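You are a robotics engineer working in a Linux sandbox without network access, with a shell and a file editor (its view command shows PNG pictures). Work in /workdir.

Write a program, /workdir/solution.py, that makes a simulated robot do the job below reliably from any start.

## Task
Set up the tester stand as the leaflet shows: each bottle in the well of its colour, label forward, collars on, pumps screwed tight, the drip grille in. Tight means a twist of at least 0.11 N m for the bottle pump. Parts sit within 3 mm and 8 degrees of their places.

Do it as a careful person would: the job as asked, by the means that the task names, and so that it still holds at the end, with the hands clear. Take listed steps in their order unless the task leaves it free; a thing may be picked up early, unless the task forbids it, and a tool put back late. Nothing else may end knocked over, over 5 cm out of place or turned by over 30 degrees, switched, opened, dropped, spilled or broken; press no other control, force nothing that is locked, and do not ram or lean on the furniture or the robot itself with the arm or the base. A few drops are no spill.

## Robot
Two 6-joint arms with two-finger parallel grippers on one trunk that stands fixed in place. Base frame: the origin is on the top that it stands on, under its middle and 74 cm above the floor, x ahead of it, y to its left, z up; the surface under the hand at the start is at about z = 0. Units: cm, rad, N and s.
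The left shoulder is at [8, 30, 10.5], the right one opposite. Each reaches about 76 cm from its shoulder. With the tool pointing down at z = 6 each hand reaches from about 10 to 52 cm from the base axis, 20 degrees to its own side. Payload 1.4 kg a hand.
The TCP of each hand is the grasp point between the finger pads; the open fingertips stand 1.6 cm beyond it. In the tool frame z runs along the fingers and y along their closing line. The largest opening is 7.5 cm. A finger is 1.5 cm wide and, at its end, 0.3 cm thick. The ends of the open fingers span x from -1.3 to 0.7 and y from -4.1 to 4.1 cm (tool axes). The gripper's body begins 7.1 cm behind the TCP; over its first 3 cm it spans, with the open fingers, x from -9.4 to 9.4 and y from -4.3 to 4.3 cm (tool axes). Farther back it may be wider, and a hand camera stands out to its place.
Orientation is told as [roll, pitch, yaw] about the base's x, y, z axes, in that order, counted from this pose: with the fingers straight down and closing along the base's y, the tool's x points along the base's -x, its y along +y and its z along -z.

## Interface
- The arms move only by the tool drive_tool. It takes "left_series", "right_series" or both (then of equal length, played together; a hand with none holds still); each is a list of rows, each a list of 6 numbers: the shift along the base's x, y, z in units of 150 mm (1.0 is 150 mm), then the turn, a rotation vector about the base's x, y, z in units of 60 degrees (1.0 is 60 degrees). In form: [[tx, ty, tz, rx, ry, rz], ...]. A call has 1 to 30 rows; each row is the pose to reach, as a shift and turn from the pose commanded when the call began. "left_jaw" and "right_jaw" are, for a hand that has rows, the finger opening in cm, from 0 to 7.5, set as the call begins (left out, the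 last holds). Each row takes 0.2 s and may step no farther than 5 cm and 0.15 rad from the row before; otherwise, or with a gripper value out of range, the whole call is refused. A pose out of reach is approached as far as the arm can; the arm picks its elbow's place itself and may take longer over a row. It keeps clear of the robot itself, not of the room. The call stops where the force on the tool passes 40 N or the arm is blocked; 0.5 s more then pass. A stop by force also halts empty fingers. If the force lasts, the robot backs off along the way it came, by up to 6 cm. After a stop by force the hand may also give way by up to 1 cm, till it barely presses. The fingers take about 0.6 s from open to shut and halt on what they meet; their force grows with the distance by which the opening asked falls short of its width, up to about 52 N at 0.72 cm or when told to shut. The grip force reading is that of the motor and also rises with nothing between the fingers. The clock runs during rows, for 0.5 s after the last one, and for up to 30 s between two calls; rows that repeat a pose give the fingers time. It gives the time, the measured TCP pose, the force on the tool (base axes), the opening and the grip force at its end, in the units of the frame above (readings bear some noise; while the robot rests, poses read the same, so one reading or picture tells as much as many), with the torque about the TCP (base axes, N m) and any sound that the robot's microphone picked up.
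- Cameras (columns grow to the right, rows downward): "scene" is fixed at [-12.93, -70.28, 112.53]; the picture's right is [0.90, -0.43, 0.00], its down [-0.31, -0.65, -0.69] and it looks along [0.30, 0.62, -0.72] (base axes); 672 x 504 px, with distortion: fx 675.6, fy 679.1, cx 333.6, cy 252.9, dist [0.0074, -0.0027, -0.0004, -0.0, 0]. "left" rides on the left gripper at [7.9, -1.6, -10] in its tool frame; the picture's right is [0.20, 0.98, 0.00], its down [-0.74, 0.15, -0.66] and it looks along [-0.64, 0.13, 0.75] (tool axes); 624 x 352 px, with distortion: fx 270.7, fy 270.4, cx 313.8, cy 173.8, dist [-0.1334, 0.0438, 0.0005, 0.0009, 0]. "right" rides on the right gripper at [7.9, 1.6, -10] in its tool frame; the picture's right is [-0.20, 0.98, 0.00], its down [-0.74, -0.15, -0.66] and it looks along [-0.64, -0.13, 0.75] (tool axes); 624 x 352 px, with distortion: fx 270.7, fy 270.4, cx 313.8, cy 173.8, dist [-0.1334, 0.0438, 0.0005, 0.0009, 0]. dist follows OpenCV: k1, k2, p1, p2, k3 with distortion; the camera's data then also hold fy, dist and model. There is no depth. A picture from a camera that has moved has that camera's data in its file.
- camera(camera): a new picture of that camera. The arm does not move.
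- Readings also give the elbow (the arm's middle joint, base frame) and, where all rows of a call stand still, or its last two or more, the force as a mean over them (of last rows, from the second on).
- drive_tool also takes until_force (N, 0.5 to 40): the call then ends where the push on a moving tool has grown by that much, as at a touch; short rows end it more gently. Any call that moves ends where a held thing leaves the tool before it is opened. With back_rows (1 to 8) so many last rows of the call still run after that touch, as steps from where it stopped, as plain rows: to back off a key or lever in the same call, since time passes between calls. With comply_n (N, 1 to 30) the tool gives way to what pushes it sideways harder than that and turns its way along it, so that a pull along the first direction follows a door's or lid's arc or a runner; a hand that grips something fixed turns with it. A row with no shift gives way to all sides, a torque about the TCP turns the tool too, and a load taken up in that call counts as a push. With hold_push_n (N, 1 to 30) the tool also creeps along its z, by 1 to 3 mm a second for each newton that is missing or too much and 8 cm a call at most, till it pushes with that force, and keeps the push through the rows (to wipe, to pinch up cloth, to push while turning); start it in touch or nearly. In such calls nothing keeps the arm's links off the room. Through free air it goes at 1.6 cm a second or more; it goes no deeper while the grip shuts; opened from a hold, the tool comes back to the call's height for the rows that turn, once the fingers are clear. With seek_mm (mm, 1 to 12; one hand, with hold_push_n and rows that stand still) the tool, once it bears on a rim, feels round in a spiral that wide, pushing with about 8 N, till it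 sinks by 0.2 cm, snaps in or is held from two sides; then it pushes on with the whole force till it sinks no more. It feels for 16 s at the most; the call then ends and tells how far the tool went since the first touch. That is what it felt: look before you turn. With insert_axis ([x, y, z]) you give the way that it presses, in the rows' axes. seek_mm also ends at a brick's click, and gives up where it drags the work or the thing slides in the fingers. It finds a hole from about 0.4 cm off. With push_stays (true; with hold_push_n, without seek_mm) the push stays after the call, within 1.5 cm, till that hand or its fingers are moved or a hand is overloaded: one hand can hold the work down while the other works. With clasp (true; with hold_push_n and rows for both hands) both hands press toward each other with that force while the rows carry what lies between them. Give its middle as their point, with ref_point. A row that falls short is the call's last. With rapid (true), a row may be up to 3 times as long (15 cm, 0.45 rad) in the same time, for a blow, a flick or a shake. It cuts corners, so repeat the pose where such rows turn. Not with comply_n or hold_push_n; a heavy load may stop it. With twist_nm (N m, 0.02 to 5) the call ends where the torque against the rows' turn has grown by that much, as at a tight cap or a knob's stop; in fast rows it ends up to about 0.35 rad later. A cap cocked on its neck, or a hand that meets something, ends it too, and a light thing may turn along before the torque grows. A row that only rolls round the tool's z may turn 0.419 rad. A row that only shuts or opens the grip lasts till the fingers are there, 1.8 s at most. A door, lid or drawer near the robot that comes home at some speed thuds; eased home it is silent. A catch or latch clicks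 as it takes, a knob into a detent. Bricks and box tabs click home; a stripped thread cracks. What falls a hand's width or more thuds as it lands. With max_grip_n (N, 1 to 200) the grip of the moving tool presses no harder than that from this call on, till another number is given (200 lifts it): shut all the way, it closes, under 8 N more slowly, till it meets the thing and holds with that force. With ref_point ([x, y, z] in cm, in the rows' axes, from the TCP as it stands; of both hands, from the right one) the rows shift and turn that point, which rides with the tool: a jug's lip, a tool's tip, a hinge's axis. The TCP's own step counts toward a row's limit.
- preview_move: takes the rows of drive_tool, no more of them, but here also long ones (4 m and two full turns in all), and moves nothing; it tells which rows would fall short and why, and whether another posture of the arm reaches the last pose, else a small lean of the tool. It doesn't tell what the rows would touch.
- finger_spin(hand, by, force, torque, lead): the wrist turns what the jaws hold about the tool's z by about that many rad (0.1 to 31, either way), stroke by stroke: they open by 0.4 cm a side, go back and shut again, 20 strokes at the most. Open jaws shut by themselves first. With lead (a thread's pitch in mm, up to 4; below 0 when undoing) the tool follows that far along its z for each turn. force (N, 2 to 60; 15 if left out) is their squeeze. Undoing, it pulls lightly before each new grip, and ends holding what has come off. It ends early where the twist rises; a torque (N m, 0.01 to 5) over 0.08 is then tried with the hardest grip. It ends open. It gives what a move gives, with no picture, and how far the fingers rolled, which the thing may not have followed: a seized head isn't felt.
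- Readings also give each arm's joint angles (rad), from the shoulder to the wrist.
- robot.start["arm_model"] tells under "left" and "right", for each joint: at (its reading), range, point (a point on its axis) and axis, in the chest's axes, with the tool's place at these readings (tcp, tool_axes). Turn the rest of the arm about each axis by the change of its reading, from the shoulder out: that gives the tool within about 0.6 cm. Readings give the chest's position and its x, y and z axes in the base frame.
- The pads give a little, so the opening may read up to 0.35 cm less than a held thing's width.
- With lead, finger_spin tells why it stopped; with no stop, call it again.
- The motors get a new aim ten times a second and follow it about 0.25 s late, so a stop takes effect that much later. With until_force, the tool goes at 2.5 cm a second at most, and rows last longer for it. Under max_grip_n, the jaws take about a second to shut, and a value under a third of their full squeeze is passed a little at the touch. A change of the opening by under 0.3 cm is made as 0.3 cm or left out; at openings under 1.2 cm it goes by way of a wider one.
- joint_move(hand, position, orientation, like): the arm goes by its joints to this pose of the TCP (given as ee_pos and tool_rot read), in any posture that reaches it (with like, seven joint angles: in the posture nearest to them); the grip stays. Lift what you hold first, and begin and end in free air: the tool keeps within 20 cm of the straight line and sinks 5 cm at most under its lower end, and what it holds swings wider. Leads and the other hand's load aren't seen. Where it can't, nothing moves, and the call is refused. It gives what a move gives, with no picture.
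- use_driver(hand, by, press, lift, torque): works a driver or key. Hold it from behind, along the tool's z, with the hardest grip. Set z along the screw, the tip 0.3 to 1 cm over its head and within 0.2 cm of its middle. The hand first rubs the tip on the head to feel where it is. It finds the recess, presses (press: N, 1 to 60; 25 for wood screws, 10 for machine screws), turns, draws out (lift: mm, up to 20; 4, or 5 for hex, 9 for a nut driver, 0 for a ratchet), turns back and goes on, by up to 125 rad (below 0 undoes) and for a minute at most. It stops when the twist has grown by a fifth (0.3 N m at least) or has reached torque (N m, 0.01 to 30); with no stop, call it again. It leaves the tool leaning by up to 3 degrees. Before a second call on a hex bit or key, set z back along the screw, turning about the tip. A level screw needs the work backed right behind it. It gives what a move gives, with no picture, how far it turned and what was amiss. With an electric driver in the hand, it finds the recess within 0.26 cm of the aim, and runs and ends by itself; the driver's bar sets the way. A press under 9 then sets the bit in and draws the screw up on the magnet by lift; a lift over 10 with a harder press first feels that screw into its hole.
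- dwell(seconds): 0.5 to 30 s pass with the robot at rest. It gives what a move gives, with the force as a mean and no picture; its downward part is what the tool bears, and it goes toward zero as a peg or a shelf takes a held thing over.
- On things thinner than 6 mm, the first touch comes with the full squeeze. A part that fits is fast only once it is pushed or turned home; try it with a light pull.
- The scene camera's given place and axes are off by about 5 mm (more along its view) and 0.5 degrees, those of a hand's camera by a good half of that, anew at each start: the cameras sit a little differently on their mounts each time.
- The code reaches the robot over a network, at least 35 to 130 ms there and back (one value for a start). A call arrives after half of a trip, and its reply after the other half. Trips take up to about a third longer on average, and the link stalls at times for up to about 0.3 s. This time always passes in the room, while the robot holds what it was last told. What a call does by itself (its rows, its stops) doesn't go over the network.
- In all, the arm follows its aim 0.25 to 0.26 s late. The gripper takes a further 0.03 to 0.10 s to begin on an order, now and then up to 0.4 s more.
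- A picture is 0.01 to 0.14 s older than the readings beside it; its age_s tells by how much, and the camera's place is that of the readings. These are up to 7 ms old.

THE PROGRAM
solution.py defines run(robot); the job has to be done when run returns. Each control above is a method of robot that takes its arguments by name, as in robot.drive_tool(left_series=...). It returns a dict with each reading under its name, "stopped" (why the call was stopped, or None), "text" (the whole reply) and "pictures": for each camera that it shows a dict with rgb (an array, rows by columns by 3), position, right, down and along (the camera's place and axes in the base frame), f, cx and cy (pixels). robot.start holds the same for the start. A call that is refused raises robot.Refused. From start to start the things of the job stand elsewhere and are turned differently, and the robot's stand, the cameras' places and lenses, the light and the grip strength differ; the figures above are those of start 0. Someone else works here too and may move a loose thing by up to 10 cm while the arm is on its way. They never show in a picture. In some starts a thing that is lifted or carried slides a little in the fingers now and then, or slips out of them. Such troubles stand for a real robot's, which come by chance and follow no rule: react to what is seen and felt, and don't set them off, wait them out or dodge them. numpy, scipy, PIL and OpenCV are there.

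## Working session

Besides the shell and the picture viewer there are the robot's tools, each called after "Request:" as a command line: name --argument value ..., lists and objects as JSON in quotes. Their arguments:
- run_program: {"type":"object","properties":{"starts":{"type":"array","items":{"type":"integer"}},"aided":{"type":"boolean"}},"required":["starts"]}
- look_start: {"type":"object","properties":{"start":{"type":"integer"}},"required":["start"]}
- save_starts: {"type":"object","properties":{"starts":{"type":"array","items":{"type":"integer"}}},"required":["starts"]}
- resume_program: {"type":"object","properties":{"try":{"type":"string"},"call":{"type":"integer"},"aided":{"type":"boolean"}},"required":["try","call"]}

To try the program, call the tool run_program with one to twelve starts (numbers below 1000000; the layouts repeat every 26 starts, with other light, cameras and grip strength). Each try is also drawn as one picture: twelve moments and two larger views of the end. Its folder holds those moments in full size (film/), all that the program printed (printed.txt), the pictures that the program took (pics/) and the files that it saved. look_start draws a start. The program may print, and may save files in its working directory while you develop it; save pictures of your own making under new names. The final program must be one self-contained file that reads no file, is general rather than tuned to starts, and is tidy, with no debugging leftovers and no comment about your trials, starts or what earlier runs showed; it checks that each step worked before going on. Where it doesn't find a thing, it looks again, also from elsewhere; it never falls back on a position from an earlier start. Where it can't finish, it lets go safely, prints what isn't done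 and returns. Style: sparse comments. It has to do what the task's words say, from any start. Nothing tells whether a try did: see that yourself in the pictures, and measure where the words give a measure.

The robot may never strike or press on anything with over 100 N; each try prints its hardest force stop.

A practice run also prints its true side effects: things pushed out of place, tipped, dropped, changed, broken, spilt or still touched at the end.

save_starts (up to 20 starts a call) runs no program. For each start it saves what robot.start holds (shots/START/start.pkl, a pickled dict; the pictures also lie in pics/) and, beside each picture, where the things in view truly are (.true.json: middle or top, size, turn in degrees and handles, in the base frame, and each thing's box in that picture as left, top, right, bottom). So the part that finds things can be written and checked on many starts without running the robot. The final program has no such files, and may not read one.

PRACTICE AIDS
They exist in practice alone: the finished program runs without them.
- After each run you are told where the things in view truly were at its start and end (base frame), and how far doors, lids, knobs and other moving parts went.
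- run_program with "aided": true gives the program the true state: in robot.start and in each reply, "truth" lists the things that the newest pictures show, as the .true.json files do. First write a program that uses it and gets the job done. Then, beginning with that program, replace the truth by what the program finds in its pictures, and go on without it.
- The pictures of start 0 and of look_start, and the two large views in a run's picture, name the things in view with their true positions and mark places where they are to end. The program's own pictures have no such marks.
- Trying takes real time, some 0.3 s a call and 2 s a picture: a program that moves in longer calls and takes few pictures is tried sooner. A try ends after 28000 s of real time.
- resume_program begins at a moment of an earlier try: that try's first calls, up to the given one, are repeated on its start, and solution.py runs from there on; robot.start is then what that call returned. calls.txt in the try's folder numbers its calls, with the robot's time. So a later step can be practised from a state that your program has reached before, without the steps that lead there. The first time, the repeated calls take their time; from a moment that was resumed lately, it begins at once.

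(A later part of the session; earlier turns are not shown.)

```bash
cd /workdir/dev; grep -n -v "hover\|sink\|  turn\|  load" ../runs/030_start1053/out.txt | sed -n '38,190p' | cut -c1-150
```

```text
62:#286   SEAT collar True (0.02 -0.27 0.12|-1.6 0.0 1.3)
63:#286 PICK collar right cost 5.2 lean 20 open 5.9 FINAL [41.  7.  0.] t 514
64:#295   held w 3.34 q 0.95 (0.04 0.01 0.05|-0.1 0.0 -0.0)
65:#295 PUT collar right cost 0.7 lean 20 open 5.7 FINAL t 524
69:#321   SEAT collar True (-0.10 -0.08 0.04|-1.3 0.6 1.6)
70:#321 PICK collar right cost 7.7 lean 30 open 5.9 FINAL [46. -6. -0.] t 550
71:#330   held w 3.48 q 0.91 (0.12 0.01 0.06|0.0 0.1 0.1)
72:#330 PUT collar right cost 0.6 lean 30 open 5.9 FINAL t 562
76:#358   SEAT collar True (-0.06 0.07 0.06|-0.5 0.0 -1.2)
77:#358 PICK pump right cost 3.9 lean 89 open 5.4 FINAL [ 37. -41.   2.] t 589
78:#367   held w 3.00 q 0.73 (0.20 0.00 -0.03|-0.2 0.8 0.5)
79:#367 PUT pump right cost 0.5 lean 89 open 5.4 FINAL t 603
84:#391   SEAT pump True (0.05 -0.08 -0.01|-3.8 -0.7 -1.2)
85:the right arm finds no free way
86:#391 TROUBLE the right arm finds no free way 
94:no pump can be taken
95:#443 TROUBLE no pump can be taken 
96:#443 PICK pump right cost 16.4 lean 64 open 4.3 spot [ -3. -17.] [ 46. -33.   1.] t 741
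98:#451   held w 2.88 q 0.80 (0.06 -0.10 -0.02|-5.0 0.1 -21.7)
99:#451 PUT pump right cost 3.9 lean 77 open 5.3 spot [  2. -23.] t 776
102:#460   doubt pump [ 27. -35.   3.]
103:#460   doubt pump [ 27. -35.   3.]
104:#460 PICK pump right cost 5.6 lean 82 open 5.4 FINAL [ 28. -36.   2.] t 793
105:#468   held w 2.98 q 0.77 (-0.13 0.03 0.00|0.3 0.2 -0.3)
106:#468 PUT pump right cost 0.2 lean 82 open 5.4 FINAL t 813
111:#488   SEAT pump True (0.00 -0.07 0.04|-4.1 -1.1 1.1)
120:#549 PICK pump left cost 18.6 lean 47 open 2.1 spot [-25.   8.] [54. -2.  2.] t 953
121:the pump can't be taken as planned
122:#553 TROUBLE the pump can't be taken as planned 
123:no pump can be taken
124:#553 TROUBLE no pump can be taken 
125:#553   doubt pump [55. -2.  2.]
126:#553   doubt pump [ 72. -51.   2.]
127:#573   SEAT pump None (0.00 0.00 0.00|0.0 0.0 0.0)
128:#575   SEAT pump None (0.00 0.00 0.00|0.0 0.0 0.0)
129:#577   SEAT pump None (0.00 0.00 0.00|0.0 0.0 0.0)
130:#577   doubt pump [ 42. -13.  11.]
131:#579   SEAT pump None (0.00 0.00 0.00|0.0 0.0 0.0)
132:#581   SEAT pump None (0.00 0.00 0.00|0.0 0.0 0.0)
133:#583   SEAT pump None (0.00 0.00 0.00|0.0 0.0 0.0)
134:#583   doubt pump [ 47. -19.  11.]
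135:no pump can be taken
136:#583 TROUBLE no pump can be taken 
137:#597 PICK pump left cost 28.5 lean 46 open 2.1 spot [-24.  10.] [55. -2.  1.] t 1105
138:#607   held w 0.38 q 0.72 (0.03 -0.22 -0.14|-10.1 0.1 -12.5)
139:#607 PUT pump left cost 6.8 lean 49 open 2.8 spot [-32.  19.] t 1133
141:#616   doubt pump [34. 18.  2.]
142:#616   doubt pump [34. 18.  2.]
143:#620 PICK pump left cost 7.7 lean 89 open 5.4 FINAL [36. 21.  2.] t 1158
144:#629   held w 2.95 q 0.77 (-0.14 -0.02 0.09|-0.6 1.0 -0.4)
145:#629 PUT pump left cost 0.9 lean 90 open 5.3 FINAL t 1179
153:#652   SEAT pump None (0.00 0.00 0.00|0.0 0.0 0.0)
154:#656   SEAT pump True (0.06 0.06 -0.04|-1.7 3.0 3.0)
164:#723 PICK pump right cost 27.0 lean -25 open 4.3 spot [-41.   8.] [ 72. -51.   2.] t 1343
165:the right fingers were stopped
166:#733 TROUBLE the right fingers were stopped 
167:#733   doubt pump [ 72. -51.   2.]
168:#739 PICK pump right cost 32.1 lean 13 open 2.0 spot [-40.  14.] [ 73. -49.   2.] t 1374
169:#752   doubt pump [ 73. -49.   2.]
170:the fingers closed to 0.0 cm on the pump
171:#752 TROUBLE the fingers closed to 0.0 cm on the pump 
172:no pump can be taken
173:#766 TROUBLE no pump can be taken 
174:no pump can be taken
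175:#766 TROUBLE no pump can be taken 
176:#766   doubt pump [ 73. -48.   2.]
177:#786   SEAT pump None (0.00 0.00 0.00|0.0 0.0 0.0)
178:#788   SEAT pump None (0.00 0.00 0.00|0.0 0.0 0.0)
179:#790   SEAT pump None (0.00 0.00 0.00|0.0 0.0 0.0)
180:#790   doubt pump [ 42. -13.  11.]
181:no pump can be taken
182:#790 TROUBLE no pump can be taken 
183:#827   SEAT pump False (-0.46 0.56 1.60|3.4 9.7 -9.4)
184:#829   SEAT pump None (0.00 0.00 0.00|0.0 0.0 0.0)
185:#831   SEAT pump None (0.00 0.00 0.00|0.0 0.0 0.0)
186:no pump can be taken
187:#831 TROUBLE no pump can be taken 
188:no pump can be taken
189:#837 TROUBLE no pump can be taken 
190:no pump can be taken
191:#837 TROUBLE no pump can be taken 
192:#837   doubt pump [ 73. -48.   2.]
193:no pump can be taken
194:#839 TROUBLE no pump can be taken 
195:no pump can be taken
196:#839 TROUBLE no pump can be taken 
197:no pump can be taken
198:#839 TROUBLE no pump can be taken 
199:#839   doubt pump [ 73. -48.   2.]
200:no pump can be taken
201:#841 TROUBLE no pump can be taken 
202:no pump can be taken
203:#841 TROUBLE no pump can be taken 
204:no pump can be taken
205:#841 TROUBLE no pump can be taken 
206:#841   doubt pump [ 73. -48.   2.]
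207:no pump can be taken
208:#849 TROUBLE no pump can be taken 
209:#849 PICK pump right cost 9.8 lean 78 open 5.4 spot [  5. -23.] [ 43. -27.   5.] t 1677
210:#851   doubt pump [ 43. -27.   5.]
211:the pump is not seen where it was
212:#851 TROUBLE the pump is not seen where it was 
213:#886   SEAT pump None (0.00 0.00 0.00|0.0 0.0 0.0)
214:#888   SEAT pump None (0.00 0.00 0.00|0.0 0.0 0.0)
215:#890   SEAT pump None (0.00 0.00 0.00|0.0 0.0 0.0)
216:#890   doubt pump [ 42. -13.  11.]
217:no pump can be taken
218:#890 TROUBLE no pump can be taken 
219:#926   SEAT pump None (0.00 0.00 0.00|0.0 0.0 0.0)
220:#928   SEAT pump None (0.00 0.00 0.00|0.0 0.0 0.0)
221:#930   SEAT pump None (0.00 0.00 0.00|0.0 0.0 0.0)
222:#930   doubt pump [ 42. -13.  11.]
223:no pump can be taken
224:#930 TROUBLE no pump can be taken 
225:#962   SEAT pump None (0.00 0.00 0.00|0.0 0.0 0.0)
226:#964   SEAT pump None (0.00 0.00 0.00|0.0 0.0 0.0)
227:#966   SEAT pump None (0.00 0.00 0.00|0.0 0.0 0.0)
228:#966   doubt pump [ 42. -13.  11.]
229:no pump can be taken
230:#966 TROUBLE no pump can be taken 
231:#1004   SEAT pump False (-0.42 0.49 1.67|4.1 10.3 -6.1)
232:#1006   SEAT pump True (0.09 -0.38 0.93|9.4 -3.0 -1.8)
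233:CRASH Traceback (most recent call last):
234:  File "solution.py", line 2901, in run
235:    try: _run(p)
236:         ~~~~^^^
237:  File "solution.py", line 2816, in run
238:    job.work()
239:    ~~~~~~~~^^
240:  File "solution.py", line 2870, in g
241:    o=f(self,*a,**k)
242:  File "solution.py", line 2794, in work
243:    self.attempt(self.step)
244:    ~~~~~~~~~~~~^^^^^^^^^^^
245:  File "solution.py", line 2782, in attempt
246:    action()
247:    ~~~~~~^^
248:  File "solution.py", line 2729, in step
249:    raise Trouble(f"no {self.due().__name__.lower()} can be taken")
250:                        ^^^^^^^^^^^^^^^^^^^
251:AttributeError: 'NoneType' object has no attribute '__name__'. Did you mean: '__ne__'?
252:
```

View /workdir/runs/030_start1053/film.png

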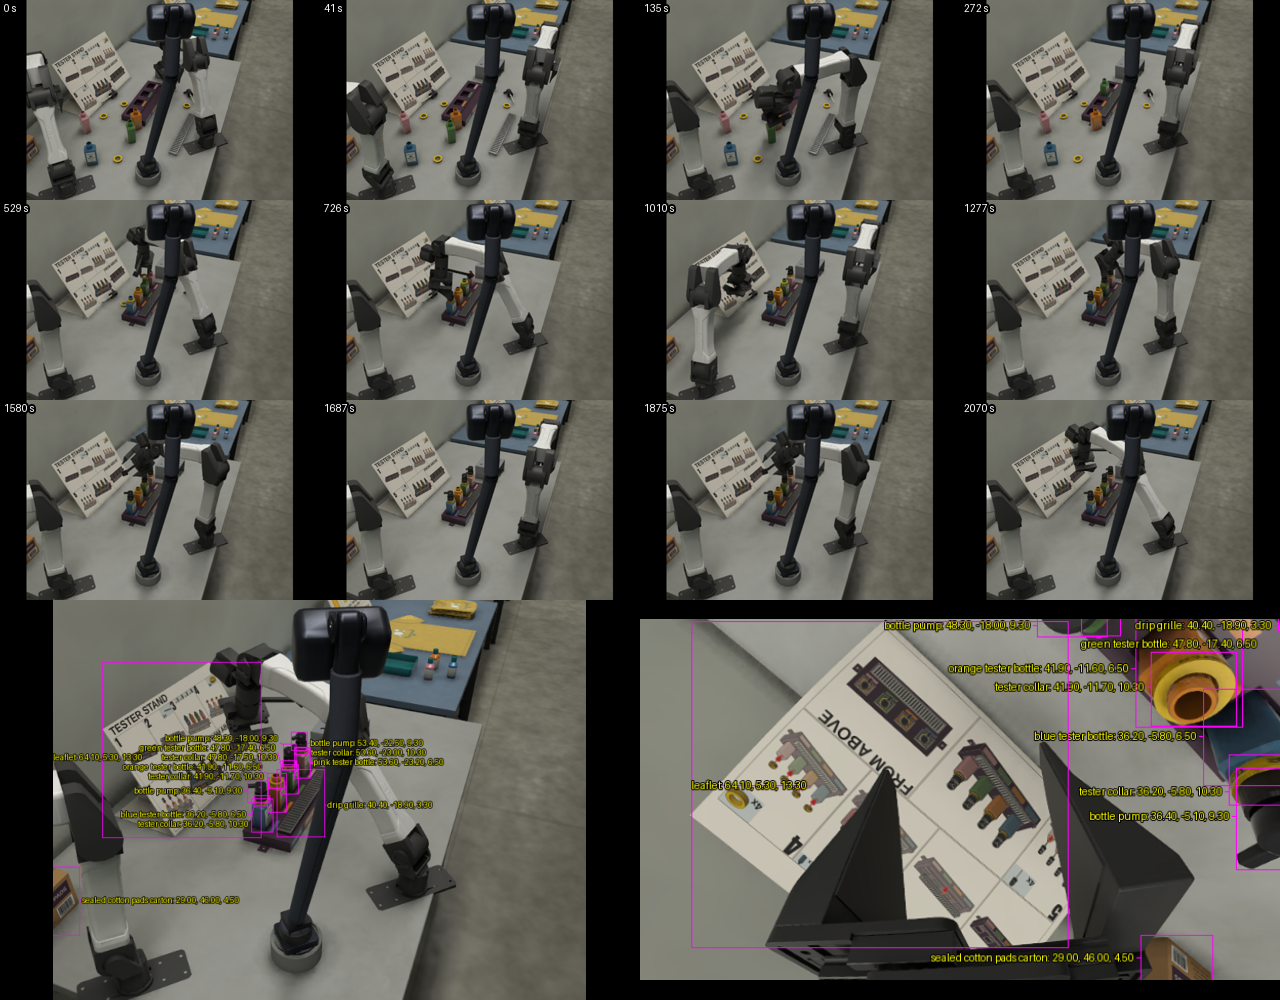

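```bash
cd /workdir/dev; cat p2.py pa.py
```

```text
# ---------------------------------------------------------------- the things

Solid = namedtuple("Solid", "frame half radius")


def block(x, y, low, high, radius=0.0, at=np.eye(4)):
    """An upright box with half sizes x and y, its upright edges rounded."""
    return Solid(at @ pose((0, 0, (low + high) / 2)), np.array([x, y, (high - low) / 2]), radius)


def drum(radius, low, high, at=np.eye(4)):
    return block(radius, radius, low, high, radius, at)


def rim(x, y, radius, z, count=24):
    a = (np.arange(count) + 0.5) * 2 * PI / count
    way = np.c_[np.cos(a), np.sin(a)]
    return np.c_[np.sign(way) * (x - radius, y - radius) + radius * way, z + 0 * a]


def octagon(x, y, z, chamfer=0.46):
    return np.r_[grid([-x, x], [chamfer - y, y - chamfer], [z]), grid([chamfer - x, x - chamfer], [-y, y], [z])]


def corners(solid):
    (x, y, z), count = solid.half, 12 if solid.radius else 4
    return carry(solid.frame, np.r_[rim(x, y, solid.radius, -z, count), rim(x, y, solid.radius, z, count)])


# the heights over the seat at which a part meets an opening and at which it is surely in, and the play that it has there
Gate = namedtuple("Gate", "entry inside play")
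Grips = namedtuple("Grips", "tool width opening cost")
# a stretch of a thing, along a frame's z, that the fingers can close on from any side
Shaft = namedtuple("Shaft", "frame length width opening")
PADS = np.array([0.05, 0, 0.72])


def leaning(turns, leans):
    """Tool axes that point down, lean toward the side away from the camera and are turned about the vertical."""
    return rot(np.outer(turns, EZ)) @ TOOL_DOWN @ rot(np.outer(leans, -EY))


def pinching(axes, x, tip):
    """Tool poses with the fingertips' pads over (x, 0) and their lowest corner at the height tip."""
    position = -axes @ (0.05, 0, 1.1) + np.outer(x, EX)
    position[:, 2] = tip - (axes[:, 2] @ np.transpose([(-0.45, 0, 1.55), (0.6, 0, 1.6), (-1.3, 0, 0.3)])).min(1)
    return pose(position, axes)


def round_shaft(shaft, along, turn, lean, skew):
    """Tool poses with the pads round the shaft, their closing line that much askew."""
    axes = leaning(turn, 0 * lean) @ rot(np.outer(skew, EX)) @ rot(np.outer(lean, -EY))
    return shaft.frame @ pose(np.outer(along, EZ) - axes @ (PADS + 0.25 * EZ), axes)


def with_openings(tool, width, cost):
    width = width + np.zeros(len(tool))
    return Grips(np.r_[tool, tool], np.r_[width, width], np.r_[width + 2.4, width + 1.1], np.r_[cost, cost + 1.5])


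def joined(*grips):
    return Grips(*map(np.concatenate, zip(*grips)))


class Thing:
    """A part goes to its seat through GATES and is let go at the height RELEASE over it; the open hand stands BACK from it.

    It counts as seated if it then seems no more than ASTRAY beside its seat and PROUD above it.
    """

    SOLIDS, GATES, SHAFTS, MARGIN, RELEASE, BACK, SQUEEZE = (), (), (), 0.0, -0.3, 4.5, 45
    SPREAD, FINEST, ASTRAY, PROUD = (2.0, 2.0, 0.2, 0.012, 0.012, 0.4), 99, 0.5, 0.45

    def __init__(self, place, colour=None):
        self.pose, self.colour = place, colour
        self.spread, self.merit, self.views = np.diag(np.square(self.SPREAD)), 0.0, []
        self.sure, self.seated, self.label = False, False, 0.0
        self.failures, self.stuck, self.hindered, self.tried = 0, 0, False, []

    def __str__(self):
        return " ".join(filter(None, (self.colour, type(self).__name__.lower())))

    def solids(self, place=None):
        return [s._replace(frame=(self.pose if place is None else place) @ s.frame) for s in self.SOLIDS]

    def variants(self, place):
        """Other poses that look much the same."""
        return []

    def odds(self, place):
        """How natural it is for the thing to rest like that."""
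        return 1.0

    def rests(self):
        """The poses in which it may be put down on the origin."""
        return np.eye(4)[None]

    def laid_down(self):
        """Its pose when it is put down on the origin just as it is tilted."""
        return pose(-(self.skin @ self.pose[2, :3]).min() * EZ, self.pose[:3, :3])

    def seat_costs(self, tools):
        """How unfit each grip is for putting the thing in its seat."""
        return np.zeros(len(tools))

    @property
    def centre(self):
        return point(self.pose, self.SOLIDS[0].frame[:3, 3])

    @property
    def hover(self):
        return self.GATES[0].entry + 1.2

    @property
    def daring(self):
        """How much of the margin round the hand is given up for a thing that no grip was found for."""
        return 0.2 * min(self.stuck, 4)

    @property
    def ready(self):
        """Whether it may go to its seat without being put down and looked at first."""
        return True

    @property
    def tilt(self):
        return angle_between(self.pose[:3, 2], EZ)

    @cached_property
    def skin(self):
        """Points all over the thing, in its own frame."""
        points = []
        for s in self.SOLIDS:
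            if s.radius:
                levels = np.linspace(-s.half[2], s.half[2], 2 + int(s.half[2]))
                local = np.concatenate([rim(*s.half[:2], s.radius, z, 8 if s.radius > 0.5 else 2) for z in levels])
            else:
                local = grid(*[np.linspace(-h, h, 2 + int(h / 1.2)) for h in s.half])
            points.append(carry(s.frame, local))
        return np.concatenate(points)


class Stand(Thing):
    """Its x runs along it to the right and its y to the back."""

    LENGTH, DEPTH, TOP = 16.4, 6.25, 3.2
    WELLS = grid((np.arange(4) - 1.5) * 8.2, [2.76], [0.8])
    TROUGH = np.array([0, -3.5, 2.6])
    TAGS = grid(WELLS[:, 0], [-0.375], [TOP + 0.04])
    SOLIDS = block(LENGTH, DEPTH, 0, TOP), block(LENGTH + 2.2, 1.4, 0, 0.4)
    colours = ("tag",) * 4

    def draw(self, edges):
        def free(points):
            return (points[:, 2] > self.TOP - 0.01) | ((np.abs(points[:, 1]) > 2) & (points[:, 1] > 0.01 - self.DEPTH))

        edges.outline(corners(self.SOLIDS[0]), "purple", 0.7, keep=free)
        for tag, paint in zip(self.TAGS, self.colours):
            edges.outline(tag + grid([-2.3, 2.3], [-0.445, 0.445], [0]), paint)


class Rack(Thing):
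    BESIDE_STAND, TOP = flat(32.1, -1.67), 8.4
    SOLIDS, SPREAD = (block(7.05, 7.05, 0, TOP), block(9.4, 1.4, 0, 0.4)), (0.4, 0.4, 0.3, 0.004, 0.004, 0.008)

    def draw(self, edges):
        edges.outline(corners(self.SOLIDS[0]), "shade", 0.9)
        for hole in grid([-4.2, 4.2], [-4.2, 4.2], [0]):
            edges.outline(circle(0.68, self.TOP, 12) + hole, "shade", 0.4, weight=1.5)


class Leaflet(Thing):
    FACE = pose((0, -9.65, 0), rot(-28 * DEG * EX))
    SOLIDS, MARGIN = (block(21, 2.5, 0, 30, at=FACE @ pose((0, 2.5, 0))), block(21, 9.65, 0, 0.3)), 0.7
    SPREAD = (1.5, 1.5, 0.1, 0.003, 0.003, 0.03)

    def draw(self, edges):
        edges.outline(carry(self.FACE, grid([-21, 21], [0], [0.2, 29.9])), "shine", 1.0)


class Wall(Thing):
    SOLIDS = (block(150, 20, 0, 100, at=pose((0, 20, 0))),)


class Cartons(Thing):
    """The back corner of the table, where stock is kept."""

    BESIDE_STAND = flat(-55, 33.5)
    SOLIDS, MARGIN = (block(16, 7, 0, 9.5),), 1.0


class Bottle(Thing):
    """It stands on its origin, with the label toward -y."""

    SHOULDER, MOUTH, GATES, BACK, LEGIBLE = 9.0, 11.4, (Gate(2.4, 0.2, 0.3),), 6.5, 0.35
    SOLIDS = block(2.3, 1.8, 0, SHOULDER, 0.55), drum(1.1, SHOULDER, MOUTH)
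    BODY = np.r_[octagon(2.26, 1.75, 0), octagon(2.26, 1.75, 8.63), octagon(2.0, 1.5, SHOULDER - 0.03)]
    NECK = np.r_[circle(1.04, SHOULDER), circle(1.04, 10.2)]
    THREAD = np.r_[circle(1.08, 10.2), circle(1.08, 11.2), circle(0.93, MOUTH)]
    LABEL = grid([-1.7, 1.7], [-1.75], [2.52, 7.92])

    def draw(self, edges):
        paint, facing = "any " + self.colour, unit(edges.eye - np.outer([5, self.SHOULDER, self.MOUTH], EZ))

        def plain(points):
            return ((points[:, 2] > 2.8) | (not self.seated)) & ((points[:, 2] < 8.9) | (abs(facing[1, 2] - 0.15) > 0.15))

        edges.outline(self.BODY, paint, 0.35, behind=[self.NECK, self.THREAD], keep=plain)
        edges.outline(self.THREAD, paint, 0.2, behind=[self.BODY, self.NECK])
        edges.outline(self.NECK, paint, 0.2, behind=[self.BODY, self.THREAD])
        if facing[0, 1] < -0.3:
            edges.outline(self.LABEL, paint, 0.5, hole=True, keep=plain)
        if facing[2, 2] > 0.3 and norm(edges.eye) < 60:
            edges.outline(circle(0.8, self.MOUTH), "shade", 0.25)

    def variants(self, place):
        return [place @ flat(0, 0, yaw) for yaw in np.arange(1, 10) * PI / 5]

    def odds(self, place):
        return 1.0 if place[2, 2] > 0.99 else 0.8

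    @property
    def ready(self):
        return self.label > self.LEGIBLE

    def rests(self):
        return np.array([np.eye(4), self.laid_down()][:1 + (self.tilt > 1.2)])

    def grips(self):
        widest = 135 if self.tilt > 1.2 else 90
        turn, lean = grid(np.arange(4) * PI / 2, np.arange(-widest, widest + 1, 9) * DEG).T
        narrow = np.abs(np.sin(turn)) < 0.5
        body = with_openings(pose((0, 0, 6.5), leaning(turn, lean)), np.where(narrow, 3.6, 4.6),
                             np.minimum(2 * (lean - 0.35) ** 2, 7) + 0.4 * narrow)
        turn, lean = grid(np.arange(18) * PI / 9, np.array([66, 80, 86]) * DEG).T
        axes, farthest = leaning(turn, lean), lean > 83 * DEG
        tool = pose(np.outer(10.4 + 0.2 * farthest, EZ) - axes @ PADS, axes) @ pose(np.outer(-0.23 * farthest, EZ))
        neck = with_openings(tool, 2.2, 4 + 3 * farthest)
        return joined(body, neck)


class Collar(Thing):
    SOLIDS, GATES, RELEASE = (drum(1.8, 0, 1),), (Gate(2.4, 1.55, 0.2),), 0.25
    SPREAD = (1.5, 1.5, 0.2, 0.02, 0.02, 0.01)
    OUTSIDE, BORE = np.r_[circle(1.79, 0, 32), circle(1.79, 1, 32)], (circle(1.2, 0, 32), circle(1.2, 1, 32))

    def draw(self, edges):
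        edges.outline(self.OUTSIDE, "any yellow", 0.25)
        for ring, other in (self.BORE, self.BORE[::-1]):
            edges.outline(ring, "any yellow", 0.25, inside=[other], hole=True)

    def grips(self):
        turn, lean = grid(np.arange(24) * PI / 12, np.arange(-30, 41, 10) * DEG).T
        return with_openings(pinching(leaning(turn, lean), 0 * turn, 0.1), 3.5, 3.5 * lean ** 2)


class Grille(Thing):
    TOP, SLOTS, GATES = 1.4, np.arange(-13.0, 14), (Gate(0.6, -0.3, 0.22),)
    SPREAD, FINEST, PROUD = (0.3, 0.3, 0.3, 0.012, 0.012, 0.03), 2, 0.33
    SOLIDS = (block(14, 1.8, 0, TOP),)

    def draw(self, edges):
        if unit(edges.eye - self.TOP * EZ)[2] > 0.12:
            edges.rectangles(grid(self.SLOTS, [0], [self.TOP]), 0.21, 1.5, "shade")

    def odds(self, place):
        return 1.0 if place[2, 2] > 0.9995 else 0.85

    @property
    def ready(self):
        return abs(self.pose[2, 1]) < 0.5

    def rests(self):
        """One that stands on its edge is put down so far tilted that it falls flat."""
        axes = rot(0 * EX if self.ready else math.copysign(0.7, self.pose[2, 1]) * EX)
        return pose(-(self.skin @ axes[2]).min() * EZ, axes)[None]

    def grips(self):
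        turn, lean, x = grid([0, PI], np.arange(-32, 33, 8) * DEG, [-4, -2, 0, 2, 4]).T
        cost = 10 * lean ** 2 + 0.2 * (x - 1.5 * np.cos(turn)) ** 2
        if self.ready:
            return with_openings(pinching(leaning(turn, lean), x, 0.65), 3.6, cost)
        up = np.sign(self.pose[2, 1])
        edge = pose((0, -1.8 * up, self.TOP / 2), rot(-up * PI / 2 * EX))
        return with_openings(edge @ pinching(leaning(turn, lean), x, 2.0), self.TOP, cost)


class Pump(Thing):
    """Its origin is under the cap, with the head toward +z and the spout toward +x."""

    TIP, REST, GATES = -7.1, 10.5, (Gate(8.0, 4.8, 0.6), Gate(0.9, -0.2, 0.22))
    THREAD, wound, tight, begun_anew = 730 * DEG, 0.0, False, False
    SHAFTS = (Shaft(pose(0.6 * EZ), 2.9, 3.04, 4.3), Shaft(pose(-6.2 * EZ), 4.0, 0.44, 2.1),
              Shaft(hinge(1, PI / 2, (1.9, 0, 3.72)), 0.7, 0.73, 2.0))
    SPREAD, ASTRAY, PROUD = (1.2, 1.2, 0.6, 0.14, 0.14, 0.14), 1.1, 1.4
    SOLIDS = (drum(1.52, 0, 1.85), drum(1.35, 1.85, 4.25), block(0.375, 0.36, 1.05, 2.95, at=hinge(1, PI / 2, 3.725 * EZ)),
              drum(0.42, -1.6, 0), drum(0.22, TIP, -1.6))
    CAP = np.r_[circle(1.54, 0), circle(1.54, 1.85)]
    HEAD = np.r_[circle(1.35, 2.45), circle(1.35, 3.9), circle(1.05, 4.25)]
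    SPOUT = grid([1.2, 2.95], [-0.36, 0.36], [3.35, 4.1])
    HOUSING = np.r_[circle(0.42, 0, 12), circle(0.42, -1.2, 12), circle(0.22, -1.8, 12)]
    TUBE = np.r_[circle(0.22, -2, 12), circle(0.22, TIP + 0.4, 12), circle(0.15, TIP, 12)]

    def draw(self, edges):
        edges.outline(self.CAP, "ink", 0.25, behind=[self.HEAD, self.HOUSING, self.SPOUT])
        edges.outline(self.HEAD, "ink", 0.25, behind=[self.CAP, self.SPOUT])
        edges.outline(self.SPOUT, "ink", 0.2, behind=[self.HEAD, self.CAP])
        if not self.seated:
            paint = "pale" if abs(self.pose[2, 2]) < 0.62 else "grey"
            edges.outline(self.TUBE, paint, 0.3, behind=[self.CAP, self.HEAD, self.HOUSING])
            edges.outline(self.HOUSING, paint, 0.2, behind=[self.CAP, self.HEAD, self.TUBE])
            if unit(edges.eye)[2] < -0.25 and norm(edges.eye) < 25:
                edges.outline(circle(1.2, 0), "shade", 0.25, behind=[self.HOUSING])

    def variants(self, place):
        return [place @ flat(0, 0, roll) for roll in np.arange(1, 7) * 2 * PI / 7]

    def odds(self, place):
        level = math.exp(-0.5 * ((place[2, 3] - 1.65) / 0.5) ** 2 - 0.5 * ((place[2, 2] + 0.06) / 0.12) ** 2)
        return 0.6 if place[2, 2] < -0.9 else 0.82 + 0.18 * level

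    @property
    def lying(self):
        return abs(self.pose[2, 2]) < 0.88

    def rests(self):
        turns = np.arange(12) if not self.lying else np.arange(-2, 3) if self.stuck else np.zeros(1)
        rolls = math.atan2(self.pose[2, 1], self.pose[2, 0]) + turns * PI / 6
        axes = rot(-93 * DEG * EY) @ rot(np.outer(-rolls, EZ))
        heights = np.maximum(-(axes[:, 2] @ self.skin.T).min(1), 1.55)
        return pose(np.outer(heights, EZ) + axes @ (0, 0, 1.4) * (1, 1, 0), axes)

    def grips(self):
        """By the cap; a pump that stands on its head can also be taken by its tube, to be laid down."""
        lying = self.lying
        level = math.atan2(self.pose[2, 1], self.pose[2, 0]) * (lying or self.tilt < 0.5)

        def across(rolls, leans, heights):
            side, roll, lean, z = grid([0, PI], np.array(rolls) * DEG, np.array(leans) * DEG, heights).T
            axes = leaning(level + side + roll, lean)
            keep = (axes[:, :2, 2] @ self.pose[2, :2] < 0) | (not lying)
            return pose(np.outer(z, EZ) - axes @ PADS, axes)[keep], roll[keep], lean[keep]

        tool, roll, lean = across(np.arange(-2, 3) * 10 if lying else np.arange(-4, 5) * 20,
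                                  [-102, -90, -78, -64, 46, 55, 64, 73, 82, 91, 102], [0.95])
        end_on = (lean < 0) * np.maximum(1.5, 12 * (lean + 1.65))
        grips = with_openings(tool, 3.04, 14 * roll ** 2 * lying + end_on + 0.5 * (np.abs(lean) - 1.2) ** 2)
        gaps = self.spout_gaps(grips.tool, grips.width)
        grips = grips._replace(cost=grips.cost + 5 * np.maximum(0.6 - gaps, 0))
        grips = Grips(*(column[gaps > 0.33] for column in grips))
        if lying or self.tilt < 0.5:
            return grips
        tool, roll, lean = across(np.arange(-4, 5) * 20, [-135, -120, 105, 120, 135], [-3.7, -5.6])
        thin = np.full(len(tool), 0.44)
        tube = tool @ pose(-0.2 * EZ), thin, thin + 1.8, 5 + 4 * roll ** 2 - 0.3 * tool[:, 2, 3]
        return joined(grips, tube)

    def seat_costs(self, tools):
        """Held by its tube or spout it can't be put in, and only badly unless the camera sees the tube from the side."""
        x, _, z = point(tools, PADS).T
        return np.where((z < -0.5) | (x > 1.4), np.inf, np.interp(-tools[:, 2, 0], (0.89, 0.95), (9, 0)))

    def spout_gaps(self, tools, width):
        """How far the spout is from the fingers' way when they close to that width; tools are in the pump's frame."""
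        x, y, z = carry(inv(tools), grid(np.linspace(1.3, 2.95, 8), [-0.36, 0.36], [3.35, 4.1])).T
        return np.max([width / 2 + 0.25 - np.abs(y), x - 0.8, z - 1.6, 0.78 * (0.81 * z - 1.56 - x)], 0).min(0)


# ---------------------------------------------------------------- the robot's shape

FINGER = np.array([(0.46, 0, 1.6), (0.745, 0.19, 1.35), (0.79, 0.656, -1.41), (0.86, 1.92, -4.6),
                   (-0.47, -0.04, 1.25), (-1.56, -0.05, 0.0), (-3.99, 0.06, -3.0)])
# along a finger: z, its far and near edges in x, its thickness, and the number of balls across it
FINGER_CUTS = ((1.45, -0.5, 0.65, 0.3, 3), (0.8, -1.0, 0.75, 0.36, 3), (0.0, -1.6, 0.8, 0.48, 4),
               (-0.9, -2.3, 0.8, 0.62, 4), (-1.9, -3.1, 0.8, 0.9, 4), (-3.1, -4.1, 0.85, 1.35, 4),
               (-4.5, -5.2, 0.9, 1.9, 4), (-6.0, -7.5, 0.9, 2.4, 4))
LINK_BALLS = {1: [(0, 0, z, 4.2) for z in (8, 14, 20)],
              2: [(3, 0, 3, 6.5)] + [(x, 0, 6, 3.6) for x in (10, 15, 20, 24)],
              3: [(0, 0, 0, 4.5), (7.4, 0, 7, 4), (7.4, 0, 3, 3.6)],
              5: [(0, 0, 0, 3.4), (4, 0, 0, 3.4)]}


def draw_fingers(edges, width):
    for side in (-1, 1):
        ends = (FINGER + (0, width / 2, 0)) * (1, side, 1)
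        for i, j in ((0, 1), (1, 2), (2, 3), (4, 5), (5, 6)):
            z = (ends[i, 2] + ends[j, 2]) / 2
            inner = (-0.3, side * (width / 2 + 0.15), z - 0.5) if i < 4 else (0.7, side * (width / 2 + 0.2), z)
            edges.line(ends[i], ends[j], np.array(inner), "dark", 0.15 if i in (0, 1, 4) else 0.3)


def finger_clouds(width):
    tip = [(0.5, 0, 1.65), (0.8, 0.25, 1.45), (-0.4, 0, 1.5), (-0.4, 0.25, 1.45),
           (0.8, 0, -1.4), (0.8, 0.7, -1.4), (-2.7, 0, -1.4), (-2.7, 0.7, -1.4)]
    root = tip[4:] + [(0.9, 0, -7), (0.9, 2.5, -5.6), (0.9, 2.5, -7), (-7.2, 0, -7), (-7.2, 2.5, -7)]
    return [(np.array(piece) + (0, width / 2, 0)) * (1, side, 1) for piece in (tip, root) for side in (-1, 1)]


def finger_balls(width):
    """Balls (x, y, z, radius) that fill the fingers, in the tool's frame."""
    return np.array([(x, side * (width + thick) / 2, z, thick / 2) for side in (-1, 1)
                     for z, far, near, thick, count in FINGER_CUTS
                     for x in np.linspace(far + thick / 2, near - thick / 2, count)])


def gripper_balls(hand, width):
    balls = [(x, y, -8.4, 1.7) for x in (-7.9, -5.4, -3, -0.6) for y in (-2.9, 0, 2.9)]
    aside = -1.7 if hand == "left" else 1.7
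    balls += [(x, aside * x / 8.6, -11.8, 1.2) for x in (1, 3.5, 6)] + [(8.6, aside, -10.9, 2.0)]
    edges = [(-8.8, y, -7.7, 0.7) for y in np.linspace(-3.6, 3.6, 5)]
    edges += [(-7.5, side * (width / 2 + y), -6.1, 0.6) for side in (-1, 1) for y in (0.6, 1.8)]
    return np.r_[edges, finger_balls(width), balls]


def moved_balls(frames, balls):
    balls = np.asarray(balls, float)
    centres = carry(frames, balls[:, :3])
    return np.concatenate([centres, np.broadcast_to(balls[:, 3:], centres.shape[:-1] + (1,))], -1)


def arm_balls(hand, q, at_tool):
    frames = links(hand, q)
    return np.concatenate([moved_balls(frames[k], balls) for k, balls in (*LINK_BALLS.items(), (6, at_tool))], -2)


# ---------------------------------------------------------------- screwing the pumps down

YAW_STEP, LEANS, WIDE = 5 * DEG, np.arange(0, 46, 5) * DEG, 7.3
# the grip in N, the rad a row, and the twist in N m that ends the stroke
Stroke = namedtuple("Stroke", "squeeze pace twist")
RUNNING, TIGHTENING, UNDOING = Stroke(25, 0.11, 0.15), Stroke(45, 0.035, 0.25), Stroke(45, 0.07, 0.3)


def over_head(pump, yaws, leans, lift=0.0):
    """Tool poses that have the pump's head between the pads, from above."""
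    yaws, leans = np.broadcast_arrays(np.atleast_1d(yaws), leans)
    return shifted(pinching(leaning(yaws, leans), 0 * yaws, 2.35 + lift), point(pump.pose, 3 * EZ) - 3 * EZ)


def outward(arm, thing):
    return math.atan2(*(thing.centre - BASES[arm.hand])[1::-1])


def heading(arm, thing):
    """The tool's yaw, counted on from the way that the arm points."""
    return outward(arm, thing) + wrap(math.atan2(-arm.tool[0, 1], arm.tool[1, 1]) - outward(arm, thing))


class Fitter(Hands):
    def see_pump(self, arm, pump, bottle, rolled=0.0):
        """Looks at a pump on its bottle, after the fingers have rolled that far, and counts how far it has been wound."""
        picture, before = self.look(arm.hand, bottle), yaw_of(pump.pose)
        pump.pose = levelled(bottle.pose @ pose((Pump.REST - 0.3) * EZ), pump.pose @ flat(0, 0, rolled))

        def fit():
            return Fit(pump.draw, pump.pose, [picture], (0.3, 0.3, 0.4, 0.02, 0.02, 0.02), (10, 6, 3, 2), covers=self.covers(pump))

        rough = fit()
        if rough.quality > 0.3:
            pump.pose = rough.pose @ flat(0, 0, spout_turn(picture, rough.pose, set(self.of_kind(Pump)) - {pump}))
        surplus = wrap(yaw_of(pump.pose) - before - 0.92 * rolled)
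        pump.wound -= 0.92 * rolled + surplus * (abs(surplus) < 0.7)
        if rough.quality <= 0.3:
            raise Trouble("the pump is not seen on its bottle")
        pump.pose = levelled(fit().pose, pump.pose)

    def room_round(self, arm, pump, bottle, q):
        return self.room(arm, pump, bottle, alone=True).clearance(q, gripper_balls(arm.hand, WIDE))

    def stroke_for(self, arm, pump, bottle, turn):
        """The most of that turn that the arm can give the pump in one go, its fingers clear of the spout: turn, first yaw, lean."""
        middle = outward(arm, pump)
        leans, yaws = grid(LEANS, middle - np.sign(turn) * np.arange(-28, 29) * YAW_STEP).T
        tools = over_head(pump, yaws, leans)
        q, margin = arm.solve(np.array([tools, shifted(tools, 0.6 * EZ)]))
        free = margin.min(0) > 0.04
        free[free] = self.room_round(arm, pump, bottle, q[0, free]) > 0.25
        free = free.reshape(len(LEANS), -1)
        runs = np.zeros(free.shape)
        for k in range(1, runs.shape[1]):
            runs[:, k] = (runs[:, k - 1] + YAW_STEP) * free[:, k] * free[:, k - 1]
        gaps = pump.spout_gaps(inv(pump.pose) @ tools, 2.7)
        lengths = np.minimum(runs.ravel(), min(abs(turn), 3.3)) * (gaps > 0.25)
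        k = np.argmax((lengths > 0) + lengths - 0.5 * leans + 0.3 * np.minimum(gaps, 0.6)
                      - 0.02 * np.abs(yaws - middle + 0.5 * np.sign(turn) * lengths))
        return np.sign(turn) * lengths[k], yaws[k], leans[k]

    def straddle(self, arm, pump, bottle, yaw, lean):
        """Brings the open fingers round the pump's head, at that yaw and lean."""
        if norm(point(arm.tool, PADS) - point(pump.pose, 3 * EZ)) < 1.5:
            now = np.array([heading(arm, pump), angle_between(arm.tool[:3, 2], -EZ)])
            shares = np.linspace(0, 1, 3 + int(norm((yaw, lean) - now) / 0.13))[1:]
            tools = over_head(pump, *(now + np.outer(shares, (yaw, lean) - now)).T, 0.3 * (shares < 1))
            path, margin = arm.solve(inv(arm.error) @ tools)
            if margin.min() > 0 and self.room_round(arm, pump, bottle, path).min() > 0:
                return arm.follow(path)
            self.back_off(arm, 3)
        q, margin = arm.solve(over_head(pump, yaw, lean + np.arange(5) * 0.12, 2.6))
        self.go(arm, q[np.minimum(margin, self.room_round(arm, pump, bottle, q) / 4).clip(max=0.06).argmax()], WIDE)
        self.see_pump(arm, pump, bottle)
        arm.line(over_head(pump, yaw, lean)[0], 4)

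    def turn_pump(self, arm, pump, bottle, turn, stroke):
        """Gives the pump one stroke of at most that turn; tells whether the twist ended it."""
        turn, yaw, lean = self.stroke_for(arm, pump, bottle, turn)
        if not turn:
            raise Trouble(f"the {arm.hand} hand can't turn the pump")
        self.straddle(arm, pump, bottle, yaw, lean)
        self.see_pump(arm, pump, bottle)
        if pump.spout_gaps(inv(pump.pose) @ over_head(pump, yaw, lean), 2.7)[0] < 0.05:
            return False
        arm.settle(over_head(pump, yaw, lean)[0], 0.2)
        arm.jaws(0, stroke.squeeze)
        axis, stopped = point(pump.pose, 3 * EZ), None
        if abs(arm.width - 2.7) < 0.3:
            tools = [shifted(turned(arm.tool, angle * EZ, axis), max(angle / (1 if turn < 0 else 20), -0.3) * EZ)
                     for angle in np.linspace(0, turn, 2 + int(abs(turn) / stroke.pace))[1:]]
            stopped = arm.send(arm.lead(arm.solve(inv(arm.error) @ np.array(tools))[0])[0], twist_nm=stroke.twist)
        rolled, held = heading(arm, pump) - yaw, abs(arm.width - 2.7) < 0.3
        arm.let_go(WIDE)
        self.see_pump(arm, pump, bottle, rolled)
        return held and "torque" in (stopped or "")

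    def screw(self, pump, bottle):
        """Runs the pump down its thread and tightens it; one that binds early is turned back, to be begun anew."""
        arm = max(self.arms.values(), key=lambda arm: np.dot(self.stroke_for(arm, pump, bottle, -PI), (-1, 0, -1))
                  - 0.4 * arm.parked + self.random.uniform(0, pump.failures))
        stops = 0
        for _ in range(24):
            left = Pump.THREAD - pump.wound
            firm = abs(left) < 0.6 or (stops > 0 and (left < 0.3 * Pump.THREAD or pump.begun_anew))
            turn = 0.9 if firm else left - 0.3 if left > 0 else PI
            stopped = self.turn_pump(arm, pump, bottle, -turn, TIGHTENING if firm else RUNNING)
            stops = stops + 1 if stopped else 0
            pump.tight = firm and stops > (1 if abs(Pump.THREAD - pump.wound) < 0.3 else 3)
            if pump.tight or stops > 3 or pump.wound > Pump.THREAD + 3 * PI:
                break
        for _ in range(5 if stops > 3 and not pump.tight else 0):
            if pump.wound > 0.3:
                self.turn_pump(arm, pump, bottle, pump.wound, UNDOING)
            pump.begun_anew = True
        self.back_off(arm, 3)
        if pump.wound > Pump.THREAD + 3 * PI and not pump.tight:
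            pump.seated, pump.wound = False, 0.0
        if not pump.tight:
            raise Trouble("the pump doesn't run down its thread")
```

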